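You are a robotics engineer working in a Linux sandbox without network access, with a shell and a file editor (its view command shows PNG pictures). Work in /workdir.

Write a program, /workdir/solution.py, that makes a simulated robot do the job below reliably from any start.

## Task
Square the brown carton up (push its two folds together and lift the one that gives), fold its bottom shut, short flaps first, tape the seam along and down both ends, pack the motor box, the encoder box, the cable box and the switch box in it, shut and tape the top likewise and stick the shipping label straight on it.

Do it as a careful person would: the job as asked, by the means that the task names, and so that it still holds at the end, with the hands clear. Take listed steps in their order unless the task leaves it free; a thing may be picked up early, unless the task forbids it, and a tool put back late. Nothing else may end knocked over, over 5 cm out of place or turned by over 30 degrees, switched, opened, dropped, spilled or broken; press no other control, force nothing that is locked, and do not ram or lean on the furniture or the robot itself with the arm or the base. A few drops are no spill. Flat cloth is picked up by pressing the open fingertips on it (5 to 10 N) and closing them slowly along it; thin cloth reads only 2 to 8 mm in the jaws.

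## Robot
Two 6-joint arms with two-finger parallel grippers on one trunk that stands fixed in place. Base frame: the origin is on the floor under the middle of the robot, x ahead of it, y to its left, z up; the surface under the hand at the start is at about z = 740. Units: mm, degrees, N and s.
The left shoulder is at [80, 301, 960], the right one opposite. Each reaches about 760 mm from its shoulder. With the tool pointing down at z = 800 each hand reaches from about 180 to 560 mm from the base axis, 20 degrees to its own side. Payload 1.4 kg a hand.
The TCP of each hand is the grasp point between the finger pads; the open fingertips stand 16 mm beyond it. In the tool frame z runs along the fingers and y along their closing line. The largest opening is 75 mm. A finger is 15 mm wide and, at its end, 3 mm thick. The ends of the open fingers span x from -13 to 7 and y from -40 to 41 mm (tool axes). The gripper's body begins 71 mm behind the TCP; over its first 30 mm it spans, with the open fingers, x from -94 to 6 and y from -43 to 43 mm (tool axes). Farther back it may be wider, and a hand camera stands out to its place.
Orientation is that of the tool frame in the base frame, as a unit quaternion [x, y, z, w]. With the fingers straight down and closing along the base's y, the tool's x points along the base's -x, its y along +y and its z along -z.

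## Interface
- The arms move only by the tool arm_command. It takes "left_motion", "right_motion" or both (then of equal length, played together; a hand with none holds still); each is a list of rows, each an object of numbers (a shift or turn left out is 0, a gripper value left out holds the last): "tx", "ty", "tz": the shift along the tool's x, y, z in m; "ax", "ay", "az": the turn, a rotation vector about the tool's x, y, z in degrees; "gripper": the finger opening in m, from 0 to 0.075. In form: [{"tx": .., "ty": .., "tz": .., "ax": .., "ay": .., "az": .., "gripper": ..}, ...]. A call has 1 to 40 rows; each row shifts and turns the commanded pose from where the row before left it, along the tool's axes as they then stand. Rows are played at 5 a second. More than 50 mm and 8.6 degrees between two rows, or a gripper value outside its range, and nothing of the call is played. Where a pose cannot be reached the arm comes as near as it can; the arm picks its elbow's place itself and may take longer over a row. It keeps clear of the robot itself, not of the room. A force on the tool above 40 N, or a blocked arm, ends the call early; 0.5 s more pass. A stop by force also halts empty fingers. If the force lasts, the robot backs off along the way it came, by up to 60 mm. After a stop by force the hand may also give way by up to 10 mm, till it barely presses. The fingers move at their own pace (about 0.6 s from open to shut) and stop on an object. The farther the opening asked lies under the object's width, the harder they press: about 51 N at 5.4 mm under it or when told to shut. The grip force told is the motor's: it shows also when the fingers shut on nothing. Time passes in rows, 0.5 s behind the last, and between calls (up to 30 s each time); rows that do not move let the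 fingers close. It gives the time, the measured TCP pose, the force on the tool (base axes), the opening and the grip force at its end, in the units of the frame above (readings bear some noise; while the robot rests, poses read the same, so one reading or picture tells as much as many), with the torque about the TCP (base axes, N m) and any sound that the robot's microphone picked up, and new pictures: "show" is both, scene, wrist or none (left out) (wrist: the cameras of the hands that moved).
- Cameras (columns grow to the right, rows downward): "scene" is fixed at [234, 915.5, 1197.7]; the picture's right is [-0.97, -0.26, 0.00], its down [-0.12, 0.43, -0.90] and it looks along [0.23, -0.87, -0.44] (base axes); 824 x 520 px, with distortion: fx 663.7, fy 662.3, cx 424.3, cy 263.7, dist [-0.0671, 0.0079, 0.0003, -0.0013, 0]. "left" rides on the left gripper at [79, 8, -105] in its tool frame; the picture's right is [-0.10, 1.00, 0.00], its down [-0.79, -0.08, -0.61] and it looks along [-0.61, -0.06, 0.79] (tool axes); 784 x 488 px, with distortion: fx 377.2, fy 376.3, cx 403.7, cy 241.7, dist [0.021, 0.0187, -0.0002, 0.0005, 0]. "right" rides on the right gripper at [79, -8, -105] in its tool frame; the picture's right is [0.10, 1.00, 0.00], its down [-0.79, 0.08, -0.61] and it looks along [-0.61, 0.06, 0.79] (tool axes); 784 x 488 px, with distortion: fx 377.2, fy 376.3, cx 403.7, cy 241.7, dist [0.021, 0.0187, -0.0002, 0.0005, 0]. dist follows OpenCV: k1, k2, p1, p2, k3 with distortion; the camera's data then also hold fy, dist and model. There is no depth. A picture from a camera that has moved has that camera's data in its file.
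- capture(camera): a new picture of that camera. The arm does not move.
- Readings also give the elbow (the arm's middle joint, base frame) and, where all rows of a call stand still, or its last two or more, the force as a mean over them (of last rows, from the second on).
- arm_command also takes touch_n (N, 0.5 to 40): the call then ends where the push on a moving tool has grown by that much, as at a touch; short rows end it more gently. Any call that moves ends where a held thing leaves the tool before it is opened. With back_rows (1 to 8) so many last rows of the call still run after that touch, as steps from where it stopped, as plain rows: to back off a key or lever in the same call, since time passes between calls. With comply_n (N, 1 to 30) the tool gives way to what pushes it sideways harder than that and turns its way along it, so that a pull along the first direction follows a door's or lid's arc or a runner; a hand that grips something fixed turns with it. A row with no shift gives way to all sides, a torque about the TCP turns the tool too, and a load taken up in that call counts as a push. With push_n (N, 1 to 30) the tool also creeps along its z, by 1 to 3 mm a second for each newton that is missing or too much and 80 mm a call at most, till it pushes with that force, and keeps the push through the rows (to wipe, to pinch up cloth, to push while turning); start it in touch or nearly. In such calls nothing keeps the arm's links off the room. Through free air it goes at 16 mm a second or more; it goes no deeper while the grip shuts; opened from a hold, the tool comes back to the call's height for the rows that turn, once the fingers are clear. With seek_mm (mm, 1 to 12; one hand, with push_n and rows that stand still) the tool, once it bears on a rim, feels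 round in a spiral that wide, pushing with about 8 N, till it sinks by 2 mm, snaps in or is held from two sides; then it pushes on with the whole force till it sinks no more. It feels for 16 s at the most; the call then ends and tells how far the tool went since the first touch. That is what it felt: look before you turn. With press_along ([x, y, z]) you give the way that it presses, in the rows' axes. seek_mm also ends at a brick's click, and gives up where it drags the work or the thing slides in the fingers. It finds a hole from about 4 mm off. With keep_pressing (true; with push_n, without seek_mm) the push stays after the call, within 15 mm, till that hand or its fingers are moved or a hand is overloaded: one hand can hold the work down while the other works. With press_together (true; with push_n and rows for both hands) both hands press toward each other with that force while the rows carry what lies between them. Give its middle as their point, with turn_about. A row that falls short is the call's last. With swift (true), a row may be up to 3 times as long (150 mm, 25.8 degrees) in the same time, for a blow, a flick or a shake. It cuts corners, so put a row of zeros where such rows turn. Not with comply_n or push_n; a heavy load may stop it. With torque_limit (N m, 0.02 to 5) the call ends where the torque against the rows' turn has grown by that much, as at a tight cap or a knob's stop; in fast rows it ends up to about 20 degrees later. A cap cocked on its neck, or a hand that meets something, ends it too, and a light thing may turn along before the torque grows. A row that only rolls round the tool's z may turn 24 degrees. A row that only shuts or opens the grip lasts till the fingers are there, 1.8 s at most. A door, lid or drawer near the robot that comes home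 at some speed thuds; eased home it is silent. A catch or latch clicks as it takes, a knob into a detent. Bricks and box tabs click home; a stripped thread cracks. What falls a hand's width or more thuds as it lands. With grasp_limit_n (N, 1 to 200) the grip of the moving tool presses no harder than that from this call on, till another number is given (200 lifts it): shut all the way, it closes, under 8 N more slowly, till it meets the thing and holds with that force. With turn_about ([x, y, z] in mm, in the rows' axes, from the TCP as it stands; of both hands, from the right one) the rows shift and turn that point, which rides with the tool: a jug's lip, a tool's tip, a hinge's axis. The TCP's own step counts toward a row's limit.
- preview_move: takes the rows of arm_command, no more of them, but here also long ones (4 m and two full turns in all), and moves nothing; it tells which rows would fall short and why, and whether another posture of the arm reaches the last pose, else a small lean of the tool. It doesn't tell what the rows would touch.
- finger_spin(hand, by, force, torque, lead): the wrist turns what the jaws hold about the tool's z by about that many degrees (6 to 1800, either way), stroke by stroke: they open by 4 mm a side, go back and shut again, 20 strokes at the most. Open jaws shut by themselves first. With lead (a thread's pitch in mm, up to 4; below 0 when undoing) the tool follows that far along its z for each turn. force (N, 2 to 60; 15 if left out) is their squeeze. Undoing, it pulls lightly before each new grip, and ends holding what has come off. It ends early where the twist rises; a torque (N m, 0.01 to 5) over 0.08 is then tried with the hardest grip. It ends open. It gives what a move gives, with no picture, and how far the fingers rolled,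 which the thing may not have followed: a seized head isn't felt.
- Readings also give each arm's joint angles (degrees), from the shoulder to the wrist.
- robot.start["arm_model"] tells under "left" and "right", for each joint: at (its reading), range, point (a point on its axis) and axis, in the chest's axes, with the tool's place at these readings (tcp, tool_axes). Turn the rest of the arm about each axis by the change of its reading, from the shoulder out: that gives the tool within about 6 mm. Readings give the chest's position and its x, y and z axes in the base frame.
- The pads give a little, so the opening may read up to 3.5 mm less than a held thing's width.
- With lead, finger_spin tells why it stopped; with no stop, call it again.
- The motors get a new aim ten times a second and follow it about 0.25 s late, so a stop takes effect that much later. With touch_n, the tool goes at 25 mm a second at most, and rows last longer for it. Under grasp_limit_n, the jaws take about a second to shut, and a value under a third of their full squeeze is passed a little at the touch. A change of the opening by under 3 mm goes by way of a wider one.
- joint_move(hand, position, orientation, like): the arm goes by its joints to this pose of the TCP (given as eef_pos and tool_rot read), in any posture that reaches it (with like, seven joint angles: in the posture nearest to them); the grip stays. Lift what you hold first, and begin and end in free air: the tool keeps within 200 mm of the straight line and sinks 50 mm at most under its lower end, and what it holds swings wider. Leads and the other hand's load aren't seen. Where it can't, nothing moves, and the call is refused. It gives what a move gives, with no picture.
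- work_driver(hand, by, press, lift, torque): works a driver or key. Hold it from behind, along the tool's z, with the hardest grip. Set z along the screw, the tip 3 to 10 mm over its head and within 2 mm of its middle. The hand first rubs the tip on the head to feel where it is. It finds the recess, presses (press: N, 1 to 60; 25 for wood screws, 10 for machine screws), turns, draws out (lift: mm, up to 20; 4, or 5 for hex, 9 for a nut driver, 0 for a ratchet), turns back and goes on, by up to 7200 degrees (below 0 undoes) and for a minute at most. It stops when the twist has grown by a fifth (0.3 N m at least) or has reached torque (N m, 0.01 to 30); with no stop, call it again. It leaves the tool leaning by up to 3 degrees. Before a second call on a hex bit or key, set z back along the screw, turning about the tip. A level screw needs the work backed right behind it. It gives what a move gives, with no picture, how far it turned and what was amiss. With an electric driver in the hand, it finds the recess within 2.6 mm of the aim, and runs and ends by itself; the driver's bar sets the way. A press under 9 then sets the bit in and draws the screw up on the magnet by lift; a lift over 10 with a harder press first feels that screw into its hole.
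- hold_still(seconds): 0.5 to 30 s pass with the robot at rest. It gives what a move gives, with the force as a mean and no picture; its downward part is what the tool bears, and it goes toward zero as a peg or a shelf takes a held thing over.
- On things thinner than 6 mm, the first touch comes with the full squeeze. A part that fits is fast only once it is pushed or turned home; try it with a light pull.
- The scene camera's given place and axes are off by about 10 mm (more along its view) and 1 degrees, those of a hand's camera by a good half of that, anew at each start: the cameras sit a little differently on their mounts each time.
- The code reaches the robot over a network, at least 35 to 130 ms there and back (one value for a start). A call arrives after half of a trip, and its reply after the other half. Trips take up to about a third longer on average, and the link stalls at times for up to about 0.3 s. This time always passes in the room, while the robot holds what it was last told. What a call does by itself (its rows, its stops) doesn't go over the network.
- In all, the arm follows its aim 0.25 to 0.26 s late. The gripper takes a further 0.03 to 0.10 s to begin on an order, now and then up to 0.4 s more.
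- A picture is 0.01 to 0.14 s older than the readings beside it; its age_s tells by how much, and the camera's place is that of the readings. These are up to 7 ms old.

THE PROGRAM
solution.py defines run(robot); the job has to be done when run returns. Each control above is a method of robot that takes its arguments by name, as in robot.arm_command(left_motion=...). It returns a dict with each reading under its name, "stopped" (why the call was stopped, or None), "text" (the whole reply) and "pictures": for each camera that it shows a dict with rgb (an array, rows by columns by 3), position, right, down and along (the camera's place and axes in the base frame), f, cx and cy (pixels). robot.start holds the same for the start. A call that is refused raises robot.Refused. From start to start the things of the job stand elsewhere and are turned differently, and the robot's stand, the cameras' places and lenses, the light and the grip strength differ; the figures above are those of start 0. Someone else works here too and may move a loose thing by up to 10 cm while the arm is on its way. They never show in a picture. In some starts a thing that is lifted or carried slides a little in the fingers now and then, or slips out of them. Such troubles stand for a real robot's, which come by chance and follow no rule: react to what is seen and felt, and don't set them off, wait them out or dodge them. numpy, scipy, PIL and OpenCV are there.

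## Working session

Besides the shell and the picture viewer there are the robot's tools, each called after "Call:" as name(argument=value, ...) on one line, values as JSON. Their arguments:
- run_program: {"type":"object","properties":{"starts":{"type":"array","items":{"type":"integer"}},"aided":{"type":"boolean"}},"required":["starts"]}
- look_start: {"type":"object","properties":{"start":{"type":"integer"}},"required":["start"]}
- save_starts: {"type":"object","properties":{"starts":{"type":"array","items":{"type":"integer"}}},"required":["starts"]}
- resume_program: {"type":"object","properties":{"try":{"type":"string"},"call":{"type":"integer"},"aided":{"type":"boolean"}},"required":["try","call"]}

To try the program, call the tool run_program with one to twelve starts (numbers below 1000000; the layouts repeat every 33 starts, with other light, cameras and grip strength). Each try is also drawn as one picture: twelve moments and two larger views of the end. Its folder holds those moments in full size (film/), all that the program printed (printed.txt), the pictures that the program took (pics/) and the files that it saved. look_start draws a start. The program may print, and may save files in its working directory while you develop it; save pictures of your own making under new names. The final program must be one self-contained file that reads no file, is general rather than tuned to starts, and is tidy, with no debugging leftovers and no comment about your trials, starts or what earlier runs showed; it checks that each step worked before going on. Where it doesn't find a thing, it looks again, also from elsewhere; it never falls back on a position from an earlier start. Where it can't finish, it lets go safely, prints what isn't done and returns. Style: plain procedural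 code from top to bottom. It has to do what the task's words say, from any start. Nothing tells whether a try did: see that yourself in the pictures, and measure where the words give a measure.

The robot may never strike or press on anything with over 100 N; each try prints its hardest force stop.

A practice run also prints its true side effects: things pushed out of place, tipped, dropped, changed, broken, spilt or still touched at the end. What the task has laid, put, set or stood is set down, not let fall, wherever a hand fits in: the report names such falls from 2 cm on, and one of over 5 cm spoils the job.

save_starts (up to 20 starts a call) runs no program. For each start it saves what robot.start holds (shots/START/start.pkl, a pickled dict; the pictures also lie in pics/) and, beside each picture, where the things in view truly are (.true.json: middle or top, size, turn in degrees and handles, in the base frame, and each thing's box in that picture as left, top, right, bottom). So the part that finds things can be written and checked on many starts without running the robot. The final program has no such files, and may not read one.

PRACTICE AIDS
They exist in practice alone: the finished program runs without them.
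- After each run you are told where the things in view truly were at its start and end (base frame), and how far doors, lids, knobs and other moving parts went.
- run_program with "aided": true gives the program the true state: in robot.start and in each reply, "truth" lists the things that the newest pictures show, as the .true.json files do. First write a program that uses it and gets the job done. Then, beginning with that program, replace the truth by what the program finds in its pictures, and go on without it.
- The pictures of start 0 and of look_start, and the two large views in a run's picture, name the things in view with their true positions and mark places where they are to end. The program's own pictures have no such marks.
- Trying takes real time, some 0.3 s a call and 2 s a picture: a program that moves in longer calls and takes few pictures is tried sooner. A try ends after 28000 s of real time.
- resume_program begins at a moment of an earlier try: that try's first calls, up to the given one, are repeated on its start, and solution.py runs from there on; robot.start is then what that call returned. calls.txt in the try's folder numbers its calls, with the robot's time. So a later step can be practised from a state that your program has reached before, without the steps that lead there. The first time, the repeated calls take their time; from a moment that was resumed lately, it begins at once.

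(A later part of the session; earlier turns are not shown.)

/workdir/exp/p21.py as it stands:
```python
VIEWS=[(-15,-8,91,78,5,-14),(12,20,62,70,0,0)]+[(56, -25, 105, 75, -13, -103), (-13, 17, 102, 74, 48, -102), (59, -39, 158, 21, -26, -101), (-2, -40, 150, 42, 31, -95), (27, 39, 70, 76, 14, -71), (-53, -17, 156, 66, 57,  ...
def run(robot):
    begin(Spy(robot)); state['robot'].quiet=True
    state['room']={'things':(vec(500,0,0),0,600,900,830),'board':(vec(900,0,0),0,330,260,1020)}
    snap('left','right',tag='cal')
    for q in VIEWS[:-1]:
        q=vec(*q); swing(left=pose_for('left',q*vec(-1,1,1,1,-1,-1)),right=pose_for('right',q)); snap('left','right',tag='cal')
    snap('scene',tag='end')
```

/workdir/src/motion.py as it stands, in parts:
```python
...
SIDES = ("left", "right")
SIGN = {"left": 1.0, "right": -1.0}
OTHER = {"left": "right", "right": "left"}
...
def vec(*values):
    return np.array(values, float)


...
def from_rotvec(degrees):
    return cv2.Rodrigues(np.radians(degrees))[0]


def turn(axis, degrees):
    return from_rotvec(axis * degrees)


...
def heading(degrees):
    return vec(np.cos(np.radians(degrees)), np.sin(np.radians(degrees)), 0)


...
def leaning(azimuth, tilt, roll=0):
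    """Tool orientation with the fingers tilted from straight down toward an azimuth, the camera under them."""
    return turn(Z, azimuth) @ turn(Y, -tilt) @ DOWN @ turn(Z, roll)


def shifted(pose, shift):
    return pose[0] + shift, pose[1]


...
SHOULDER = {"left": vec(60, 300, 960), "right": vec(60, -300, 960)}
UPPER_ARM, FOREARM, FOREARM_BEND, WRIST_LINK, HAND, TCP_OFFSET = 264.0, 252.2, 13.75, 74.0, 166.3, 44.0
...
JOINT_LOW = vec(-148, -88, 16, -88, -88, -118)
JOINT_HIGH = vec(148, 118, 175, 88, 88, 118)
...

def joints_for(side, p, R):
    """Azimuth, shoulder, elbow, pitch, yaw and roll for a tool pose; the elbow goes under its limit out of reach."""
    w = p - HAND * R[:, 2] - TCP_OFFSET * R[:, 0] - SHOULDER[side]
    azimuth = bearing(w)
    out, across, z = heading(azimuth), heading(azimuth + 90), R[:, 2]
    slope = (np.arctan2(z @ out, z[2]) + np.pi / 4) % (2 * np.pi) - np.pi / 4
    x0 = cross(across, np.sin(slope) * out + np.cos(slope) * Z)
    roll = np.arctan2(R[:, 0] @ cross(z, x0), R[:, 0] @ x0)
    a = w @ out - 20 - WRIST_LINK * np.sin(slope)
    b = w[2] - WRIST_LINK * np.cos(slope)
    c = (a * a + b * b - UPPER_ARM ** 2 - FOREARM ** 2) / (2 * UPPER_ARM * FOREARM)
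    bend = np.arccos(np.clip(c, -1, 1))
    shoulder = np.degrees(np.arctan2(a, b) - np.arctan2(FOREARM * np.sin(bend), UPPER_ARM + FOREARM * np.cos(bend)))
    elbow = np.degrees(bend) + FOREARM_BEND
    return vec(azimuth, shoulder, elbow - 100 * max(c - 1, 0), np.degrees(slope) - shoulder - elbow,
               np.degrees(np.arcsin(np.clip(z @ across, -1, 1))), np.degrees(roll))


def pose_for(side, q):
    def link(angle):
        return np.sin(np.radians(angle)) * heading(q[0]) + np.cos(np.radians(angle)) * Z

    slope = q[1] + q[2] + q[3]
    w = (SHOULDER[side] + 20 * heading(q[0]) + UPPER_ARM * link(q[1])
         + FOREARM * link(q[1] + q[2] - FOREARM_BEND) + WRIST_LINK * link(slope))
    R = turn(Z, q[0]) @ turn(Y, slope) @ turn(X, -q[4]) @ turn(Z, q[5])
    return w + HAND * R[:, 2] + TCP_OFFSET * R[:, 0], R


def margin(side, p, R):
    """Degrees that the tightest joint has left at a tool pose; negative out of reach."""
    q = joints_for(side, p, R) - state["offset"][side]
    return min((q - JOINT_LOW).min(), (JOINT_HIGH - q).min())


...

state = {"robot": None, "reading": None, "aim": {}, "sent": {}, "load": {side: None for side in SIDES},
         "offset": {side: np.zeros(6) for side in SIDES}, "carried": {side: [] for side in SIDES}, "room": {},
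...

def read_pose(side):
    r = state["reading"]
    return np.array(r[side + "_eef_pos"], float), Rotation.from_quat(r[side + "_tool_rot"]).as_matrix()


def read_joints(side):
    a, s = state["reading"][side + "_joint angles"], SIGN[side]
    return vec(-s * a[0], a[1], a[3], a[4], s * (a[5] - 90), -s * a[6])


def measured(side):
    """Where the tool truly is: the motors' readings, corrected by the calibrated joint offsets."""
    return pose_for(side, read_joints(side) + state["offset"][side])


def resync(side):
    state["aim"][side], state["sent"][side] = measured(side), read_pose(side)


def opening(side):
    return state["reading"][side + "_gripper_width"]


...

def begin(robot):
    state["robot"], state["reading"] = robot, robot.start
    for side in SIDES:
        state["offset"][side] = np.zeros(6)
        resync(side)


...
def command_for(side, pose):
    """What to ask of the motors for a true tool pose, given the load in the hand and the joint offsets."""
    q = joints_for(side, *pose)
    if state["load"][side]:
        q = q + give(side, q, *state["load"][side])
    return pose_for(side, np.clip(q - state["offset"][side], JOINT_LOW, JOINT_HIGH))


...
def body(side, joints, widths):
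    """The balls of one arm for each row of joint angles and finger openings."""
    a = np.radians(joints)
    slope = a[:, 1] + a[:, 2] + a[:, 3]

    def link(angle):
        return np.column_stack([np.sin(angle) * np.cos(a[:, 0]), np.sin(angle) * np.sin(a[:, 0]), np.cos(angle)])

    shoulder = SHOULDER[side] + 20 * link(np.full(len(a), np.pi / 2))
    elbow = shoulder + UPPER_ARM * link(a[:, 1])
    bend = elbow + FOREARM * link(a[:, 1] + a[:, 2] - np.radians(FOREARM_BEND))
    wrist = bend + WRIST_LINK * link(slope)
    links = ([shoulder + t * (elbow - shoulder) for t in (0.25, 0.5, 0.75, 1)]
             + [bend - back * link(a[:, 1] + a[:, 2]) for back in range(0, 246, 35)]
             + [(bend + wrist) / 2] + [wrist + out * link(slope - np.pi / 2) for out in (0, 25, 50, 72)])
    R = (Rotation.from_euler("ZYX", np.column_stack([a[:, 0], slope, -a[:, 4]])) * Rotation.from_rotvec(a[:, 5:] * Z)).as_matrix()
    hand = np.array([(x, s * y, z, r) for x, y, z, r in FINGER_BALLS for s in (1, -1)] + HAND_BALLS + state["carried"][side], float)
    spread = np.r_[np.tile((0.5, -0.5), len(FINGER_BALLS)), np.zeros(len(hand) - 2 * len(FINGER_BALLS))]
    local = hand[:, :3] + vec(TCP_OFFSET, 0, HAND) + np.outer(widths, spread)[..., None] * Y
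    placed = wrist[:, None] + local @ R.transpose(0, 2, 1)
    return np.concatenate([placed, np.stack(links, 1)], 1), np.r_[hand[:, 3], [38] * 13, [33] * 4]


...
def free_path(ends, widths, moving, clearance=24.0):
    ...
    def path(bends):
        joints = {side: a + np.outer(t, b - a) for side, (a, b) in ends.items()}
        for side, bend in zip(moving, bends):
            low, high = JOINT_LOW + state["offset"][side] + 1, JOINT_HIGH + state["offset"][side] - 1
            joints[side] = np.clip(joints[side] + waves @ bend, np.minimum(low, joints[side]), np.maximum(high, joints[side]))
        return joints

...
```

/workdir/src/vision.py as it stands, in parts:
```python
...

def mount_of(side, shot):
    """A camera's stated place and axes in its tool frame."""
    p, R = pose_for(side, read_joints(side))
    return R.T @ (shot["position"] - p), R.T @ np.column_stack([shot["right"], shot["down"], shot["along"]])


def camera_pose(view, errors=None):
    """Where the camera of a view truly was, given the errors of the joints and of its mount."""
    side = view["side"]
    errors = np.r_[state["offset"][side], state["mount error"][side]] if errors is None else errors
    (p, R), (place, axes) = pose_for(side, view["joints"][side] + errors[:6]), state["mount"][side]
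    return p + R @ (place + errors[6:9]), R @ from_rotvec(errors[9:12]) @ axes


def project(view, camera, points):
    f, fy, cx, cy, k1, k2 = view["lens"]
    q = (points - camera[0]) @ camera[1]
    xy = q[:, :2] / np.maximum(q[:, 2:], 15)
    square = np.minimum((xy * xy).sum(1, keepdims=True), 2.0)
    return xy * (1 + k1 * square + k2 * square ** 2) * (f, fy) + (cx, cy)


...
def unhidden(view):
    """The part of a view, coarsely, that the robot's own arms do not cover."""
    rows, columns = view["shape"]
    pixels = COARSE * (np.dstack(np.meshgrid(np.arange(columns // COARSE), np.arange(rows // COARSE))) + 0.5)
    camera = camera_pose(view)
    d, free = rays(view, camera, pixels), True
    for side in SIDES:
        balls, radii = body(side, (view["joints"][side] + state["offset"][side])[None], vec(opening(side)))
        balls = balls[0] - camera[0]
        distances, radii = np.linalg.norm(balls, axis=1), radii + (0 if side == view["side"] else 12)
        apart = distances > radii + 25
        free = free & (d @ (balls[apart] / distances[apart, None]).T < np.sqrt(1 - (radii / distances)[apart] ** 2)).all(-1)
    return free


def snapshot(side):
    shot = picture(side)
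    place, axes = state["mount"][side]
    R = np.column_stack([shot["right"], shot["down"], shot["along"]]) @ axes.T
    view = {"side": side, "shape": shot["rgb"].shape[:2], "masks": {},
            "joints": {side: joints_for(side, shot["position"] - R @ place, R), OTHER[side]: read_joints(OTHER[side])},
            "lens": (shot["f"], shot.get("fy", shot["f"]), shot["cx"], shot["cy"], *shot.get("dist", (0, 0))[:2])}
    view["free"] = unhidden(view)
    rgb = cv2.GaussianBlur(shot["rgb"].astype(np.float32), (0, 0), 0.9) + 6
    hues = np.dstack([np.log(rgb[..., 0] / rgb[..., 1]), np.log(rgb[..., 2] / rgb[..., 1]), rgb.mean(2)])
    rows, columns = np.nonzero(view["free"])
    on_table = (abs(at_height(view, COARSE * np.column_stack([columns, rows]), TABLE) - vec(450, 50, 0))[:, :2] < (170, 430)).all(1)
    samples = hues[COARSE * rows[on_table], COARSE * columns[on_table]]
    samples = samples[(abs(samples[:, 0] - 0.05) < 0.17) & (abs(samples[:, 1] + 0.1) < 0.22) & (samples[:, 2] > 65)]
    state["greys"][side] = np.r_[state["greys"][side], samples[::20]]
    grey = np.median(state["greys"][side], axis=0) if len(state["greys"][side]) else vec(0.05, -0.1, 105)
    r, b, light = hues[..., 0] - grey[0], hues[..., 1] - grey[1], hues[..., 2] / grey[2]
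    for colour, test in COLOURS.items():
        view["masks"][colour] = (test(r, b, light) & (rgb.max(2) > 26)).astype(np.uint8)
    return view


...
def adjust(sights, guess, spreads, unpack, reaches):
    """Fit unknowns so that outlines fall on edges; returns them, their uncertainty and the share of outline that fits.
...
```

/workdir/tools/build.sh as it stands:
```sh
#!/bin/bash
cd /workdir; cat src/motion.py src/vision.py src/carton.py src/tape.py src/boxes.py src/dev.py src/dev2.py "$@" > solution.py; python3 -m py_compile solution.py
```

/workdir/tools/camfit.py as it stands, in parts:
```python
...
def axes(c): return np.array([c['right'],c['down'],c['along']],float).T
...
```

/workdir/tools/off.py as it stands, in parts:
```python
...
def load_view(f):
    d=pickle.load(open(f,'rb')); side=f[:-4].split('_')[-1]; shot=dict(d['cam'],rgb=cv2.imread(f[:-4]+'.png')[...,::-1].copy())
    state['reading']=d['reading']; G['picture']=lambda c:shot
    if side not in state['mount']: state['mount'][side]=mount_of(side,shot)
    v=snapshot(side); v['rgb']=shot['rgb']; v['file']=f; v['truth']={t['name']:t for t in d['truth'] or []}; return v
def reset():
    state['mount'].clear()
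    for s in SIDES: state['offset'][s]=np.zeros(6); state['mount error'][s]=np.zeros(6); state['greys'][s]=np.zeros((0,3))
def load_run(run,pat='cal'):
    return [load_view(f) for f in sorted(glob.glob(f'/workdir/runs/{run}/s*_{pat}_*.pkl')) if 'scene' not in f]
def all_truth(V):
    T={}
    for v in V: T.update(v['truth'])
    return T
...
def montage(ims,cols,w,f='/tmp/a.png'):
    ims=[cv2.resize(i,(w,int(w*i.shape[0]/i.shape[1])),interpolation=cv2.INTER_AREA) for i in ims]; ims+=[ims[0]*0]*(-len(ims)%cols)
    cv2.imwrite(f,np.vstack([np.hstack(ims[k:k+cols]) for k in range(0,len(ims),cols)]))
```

```bash
cd /workdir; python3 - <<'E'
s=open('src/motion.py').read()
s=s.replace("    w = p - HAND * R[:, 2] - TCP_OFFSET * R[:, 0] - SHOULDER[side]\n","    w = p - HAND * R[:, 2] - TCP_OFFSET * R[:, 0] - shoulder_of(side)\n")
s=s.replace("    w = (SHOULDER[side] + 20 * heading(q[0])","    w = (shoulder_of(side) + 20 * heading(q[0])")
s=s.replace("    shoulder = SHOULDER[side] + 20 * link","    shoulder = shoulder_of(side) + 20 * link")
s=s.replace('''

def joints_for(side, p, R):''','''JOINT_SAG = vec(0, 0.11, 0.05, 0.55, 0.55, 0)  # degrees per N m that the motors do not read
# An arm's errors: the zeros of its joints, the place of its shoulder, its sag, and its camera's place and turn.
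ZEROS, SEAT, SAG, CAMERA_PLACE, CAMERA_TURN = slice(0, 6), slice(6, 9), 9, slice(10, 13), slice(13, 16)

state = {}


def shoulder_of(side):
    return SHOULDER[side] + state["errors"][side][SEAT]


def unread(q, errors):
    """How much farther the joints have turned than their motors read."""
    upper, fore, slope, yaw = np.radians((q[1], q[1] + q[2] - FOREARM_BEND, q[1] + q[2] + q[3], q[4]))
    wrist = (0.8 + 0.63 * np.cos(yaw)) * np.sin(slope)
    elbow = wrist + 4.45 * np.sin(fore)
    weight = vec(0, elbow + 7.25 * np.sin(upper), elbow, wrist, 0.63 * np.cos(slope) * np.sin(yaw), 0)
    return errors[ZEROS] + (1 + errors[SAG]) * JOINT_SAG * weight


def joints_for(side, p, R):''')
s=s.replace('''    q = joints_for(side, p, R) - state["offset"][side]
''','''    q = joints_for(side, p, R) - state["errors"][side][ZEROS]
''')
a=s.index('state = {"robot"'); b=s.index('def read_pose')
s=s[:a]+s[b:]
s=s.replace('''    """Where the tool truly is: the motors' readings, corrected by the calibrated joint offsets."""
    return pose_for(side, read_joints(side) + state["offset"][side])''','''    """Where the tool truly is: the motors' readings, corrected by the calibration."""
    q = read_joints(side)
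    return pose_for(side, q + unread(q, state["errors"][side]))''')
s=s.replace('''    state["robot"], state["reading"] = robot, robot.start
    for side in SIDES:
        state["offset"][side] = np.zeros(6)
        resync(side)''','''    state.update(robot=robot, reading=robot.start, aim={}, sent={}, room={}, mount={}, load=dict.fromkeys(SIDES),
                 errors={side: np.zeros(16) for side in SIDES}, carried={side: [] for side in SIDES},
                 greys={side: np.zeros((0, 3)) for side in SIDES})
    for side in SIDES:
        resync(side)
        (p, R), shot = pose_for(side, read_joints(side)), robot.start["pictures"][side]
        state["mount"][side] = R.T @ (shot["position"] - p), R.T @ camera_axes(shot)''')
s=s.replace('''def begin(robot):''','''def camera_axes(shot):
    return np.column_stack([shot["right"], shot["down"], shot["along"]])


def begin(robot):''')
s=s.replace('''given the load in the hand and the joint offsets."""
    q = joints_for(side, *pose)''','''given the load in the hand and the calibration."""
    q, errors = joints_for(side, *pose), state["errors"][side]''')
s=s.replace('''    return pose_for(side, np.clip(q - state["offset"][side], JOINT_LOW, JOINT_HIGH))''','''    return shifted(pose_for(side, np.clip(q - unread(q, errors), JOINT_LOW, JOINT_HIGH)), -errors[SEAT])''')
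s=s.replace('''            low, high = JOINT_LOW + state["offset"][side] + 1, JOINT_HIGH + state["offset"][side] - 1''','''            low, high = JOINT_LOW + state["errors"][side][ZEROS] + 1, JOINT_HIGH + state["errors"][side][ZEROS] - 1''')
open('src/motion.py','w').write(s)
s=open('src/vision.py').read()
a=s.index('def mount_of'); b=s.index('def project')
s=s[:a]+'''def camera_pose(view, errors=None):
    """Where the camera of a view truly was, given its arm's errors."""
    side, q = view["side"], view["joints"][view["side"]]
    errors = state["errors"][side] if errors is None else errors
    (p, R), (place, axes) = pose_for(side, q + unread(q, errors)), state["mount"][side]
    return (p + errors[SEAT] - state["errors"][side][SEAT] + R @ (place + errors[CAMERA_PLACE]),
            R @ from_rotvec(errors[CAMERA_TURN]) @ axes)


'''+s[b:]
s=s.replace('''        balls, radii = body(side, (view["joints"][side] + state["offset"][side])[None], vec(opening(side)))
''','''        q = view["joints"][side]
        balls, radii = body(side, (q + unread(q, state["errors"][side]))[None], vec(view["widths"][side]))
''')
s=s.replace('''    R = np.column_stack([shot["right"], shot["down"], shot["along"]]) @ axes.T
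    view = {"side": side, "shape": shot["rgb"].shape[:2], "masks": {},
            "joints": {side: joints_for(side, shot["position"] - R @ place, R), OTHER[side]: read_joints(OTHER[side])},''','''    R = camera_axes(shot) @ axes.T
    q = joints_for(side, shot["position"] - R @ place + state["errors"][side][SEAT], R)
    view = {"side": side, "shape": shot["rgb"].shape[:2], "masks": {}, "widths": {hand: opening(hand) for hand in SIDES},
            "joints": {side: q, OTHER[side]: read_joints(OTHER[side])},''')
open('src/vision.py','w').write(s)
s=open('tools/off.py').read()
s=s.replace("    if side not in state['mount']: state['mount'][side]=mount_of(side,shot)\n","    if side not in state['mount']:\n        p,R=pose_for(side,read_joints(side)); p=p-state['errors'][side][SEAT]; state['mount'][side]=R.T@(shot['position']-p),R.T@camera_axes(shot)\n")
a=s.index('def reset'); b=s.index('def load_run')
s=s[:a]+'''def reset():
    state.update(aim={},sent={},room={},mount={},load=dict.fromkeys(SIDES),errors={s:np.zeros(16) for s in SIDES},carried={s:[] for s in SIDES},greys={s:np.zeros((0,3)) for s in SIDES})
reset()
'''+s[b:]
open('tools/off.py','w').write(s)
E
grep -n 'offset' src/*.py | cut -c1-140; tools/build.sh exp/p21.py
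cat > /tmp/c6.py <<'E'
exec(open('/workdir/tools/off.py').read())
FLAT=[np.array([(u,v,z) for u,z in ((-206,0),(-206,7),(-35,11),(35,0),(204.5,5),(203,11)) for v in (-135.5,135.5)],float)]
ERR={}; ims=[]
for s in (4,8,0,6):
    reset(); V=load_run(f'082_start{s}'); T=all_truth(V); c=T['brown carton']; true=vec(*(vec(*c['centre'])+85*heading(c['yaw']))[:2],c['yaw'])
    def unpack(x): return [(camera_pose(v,x[3:19] if v['side']=='left' else x[19:]),x[:3]) for v in V]
    x,sd,fit=adjust([(v,FLAT,'card') for v in V],np.r_[true,np.zeros(32)],np.r_[.4,.4,.3,([.6,.8,.8,2.5,2.5,2.5]+[15]*3+[.3]+[7]*3+[.6]*3)*2],unpack,(40,30,20,12,8,5)); print(s,true,x[:3],round(fit,2),'\n  L',x[3:19],'\n  R',x[19:],'\n sd',sd[19:])
    ERR[s]={'left':x[3:19],'right':x[19:]}
    for v in V[2:4]:
        side=v['side']; e=ERR[s][side]; pl,ax=state['mount'][side]; cam=(pl+e[CAMERA_PLACE],from_rotvec(e[CAMERA_TURN])@ax)
        px=project(v,cam,np.array([(x,y,16) for y in (-37.5,37.5) for x in (-13,7)]))
        for k in (0,2):
            c=px[k:k+2].mean(0).astype(int); im=cv2.resize(np.clip(v['rgb'][c[1]-30:c[1]+30,c[0]-25:c[0]+25,::-1]*1.6,0,255).astype('uint8'),None,fx=4,fy=4,interpolation=cv2.INTER_CUBIC)
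            for q in px[k:k+2]: cv2.circle(im,tuple((4*(q-c+(25.5,30.5))).astype(int)),3,(0,0,255),-1)
            ims.append(im)
pickle.dump(ERR,open('/tmp/err.pkl','wb')); montage(ims,8,200); reset()
out=[]
for x in range(200,601,50):
  for y in range(-100,401,50):
    for z in range(750,1051,50):
      for tilt in (0,25):
        E=[]
        for s in ERR:
            for side in SIDES:
                p=vec(x,y*SIGN[side],z); R=leaning(0,tilt); q=joints_for(side,p,R); e=ERR[s][side]
                E.append(pose_for(side,q+unread(q,e))[0]+e[SEAT]-p)
        if margin(side,p,R)>0: out.append((np.sqrt(np.mean(np.square(E))),x,y,z,tilt,np.round(E).T))
for o in sorted(out,key=lambda o:o[0])[:3]: print(*o)
E
python3 /tmp/c6.py
```

```text
src/dev.py:57:        state['offset'][side] = OFF[start][side]; resync(side)
src/dev.py:79:        state['offset'][side] = OFF[4][side]; resync(side)
4 [430.  20. -90.] [430.   20.  -89.9] 0.88 
  L [ 0.   0.   0.5 -1.7 -0.7  1.8 -0.3  4.   3.5 -0.5 -3.3 -2.3  1.7 -0.3 -0.4  0.1] 
  R [-0.6 -0.5  0.7 -3.2  3.1 -2.3 -5.8 -7.8  0.7 -0.4  5.4  1.6  2.4 -0.6 -0.7 -0.2] 
 sd [0.3 0.2 0.2 0.2 0.  0.6 1.5 1.7 1.  0.1 0.7 1.4 0.7 0.1 0.1 0.6]
8 [430. -30. -90.] [430. -30. -90.] 0.89 
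  L [-0.1  0.   0.9  0.4  0.1 -1.1 12.2  2.7  3.1 -0.5  3.5 -1.1 -5.2  0.5  0.3 -0. ] 
  R [ 0.2 -0.3  0.7  0.7 -0.4 -1.8  8.7  0.5 -0.6 -0.7  4.6  2.8 -9.8  0.1 -0.7 -0.2] 
 sd [0.3 0.2 0.3 0.2 0.  0.6 1.3 1.7 1.1 0.1 0.7 1.4 0.7 0.1 0.1 0.6]
0 [ 440.4   65.3 -117. ] [ 440.4   65.3 -117. ] 0.9 
  L [ 0.5  0.3  0.2  0.4 -4.7  0.2  8.5 12.8 -0.8 -0.7  7.2 -1.7  2.5 -0.1 -0.3  0. ] 
  R [-0.4 -1.1  0.9 -0.1  0.7 -1.4  2.9 -1.4 -0.1 -0.4  2.  -3.1 -1.2 -1.  -0.1 -0. ] 
 sd [0.3 0.2 0.3 0.2 0.  0.6 1.7 1.8 1.1 0.1 0.7 1.4 0.7 0.1 0.1 0.6]
6 [494.1 -31.8 -94. ] [494.  -31.8 -94. ] 0.87 
  L [  0.1  -0.6   1.5   2.7  -0.2   0.8  19.8   3.3   0.5  -0.5  -1.2   1.4 -11.2   0.3  -0.3   0. ] 
  R [ 0.  -0.4  0.1  2.9  0.5 -2.8 14.6 -0.4 -5.8 -0.9 10.2 -6.7 -8.8  0.2 -0.7 -0.1] 
 sd [0.3 0.2 0.2 0.2 0.  0.6 1.3 1.9 1.1 0.1 0.7 1.5 0.7 0.1 0.1 0.6]
2.066399440405387 250 300 750 0 [[ 1.  3.  2.  1.  4. -1. -3.  3.]
 [ 3. -3.  2. -1.  1. -2.  4. -1.]
 [ 1. -2.  1. -1. -1.  1.  2. -2.]]
2.0886931849016785 300 300 750 0 [[ 1.  2.  2.  1.  4. -1. -2.  3.]
 [ 3. -3.  2. -1.  1. -2.  4. -1.]
 [-0. -2.  1. -1. -2.  1.  2. -2.]]
2.0940079992479825 200 300 750 0 [[ 1.  3.  2.  1.  4. -1. -3.  3.]
 [ 3. -2.  2. -2.  0. -1.  4. -1.]
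 [ 1. -2.  2. -0. -1.  1.  2. -3.]]
```

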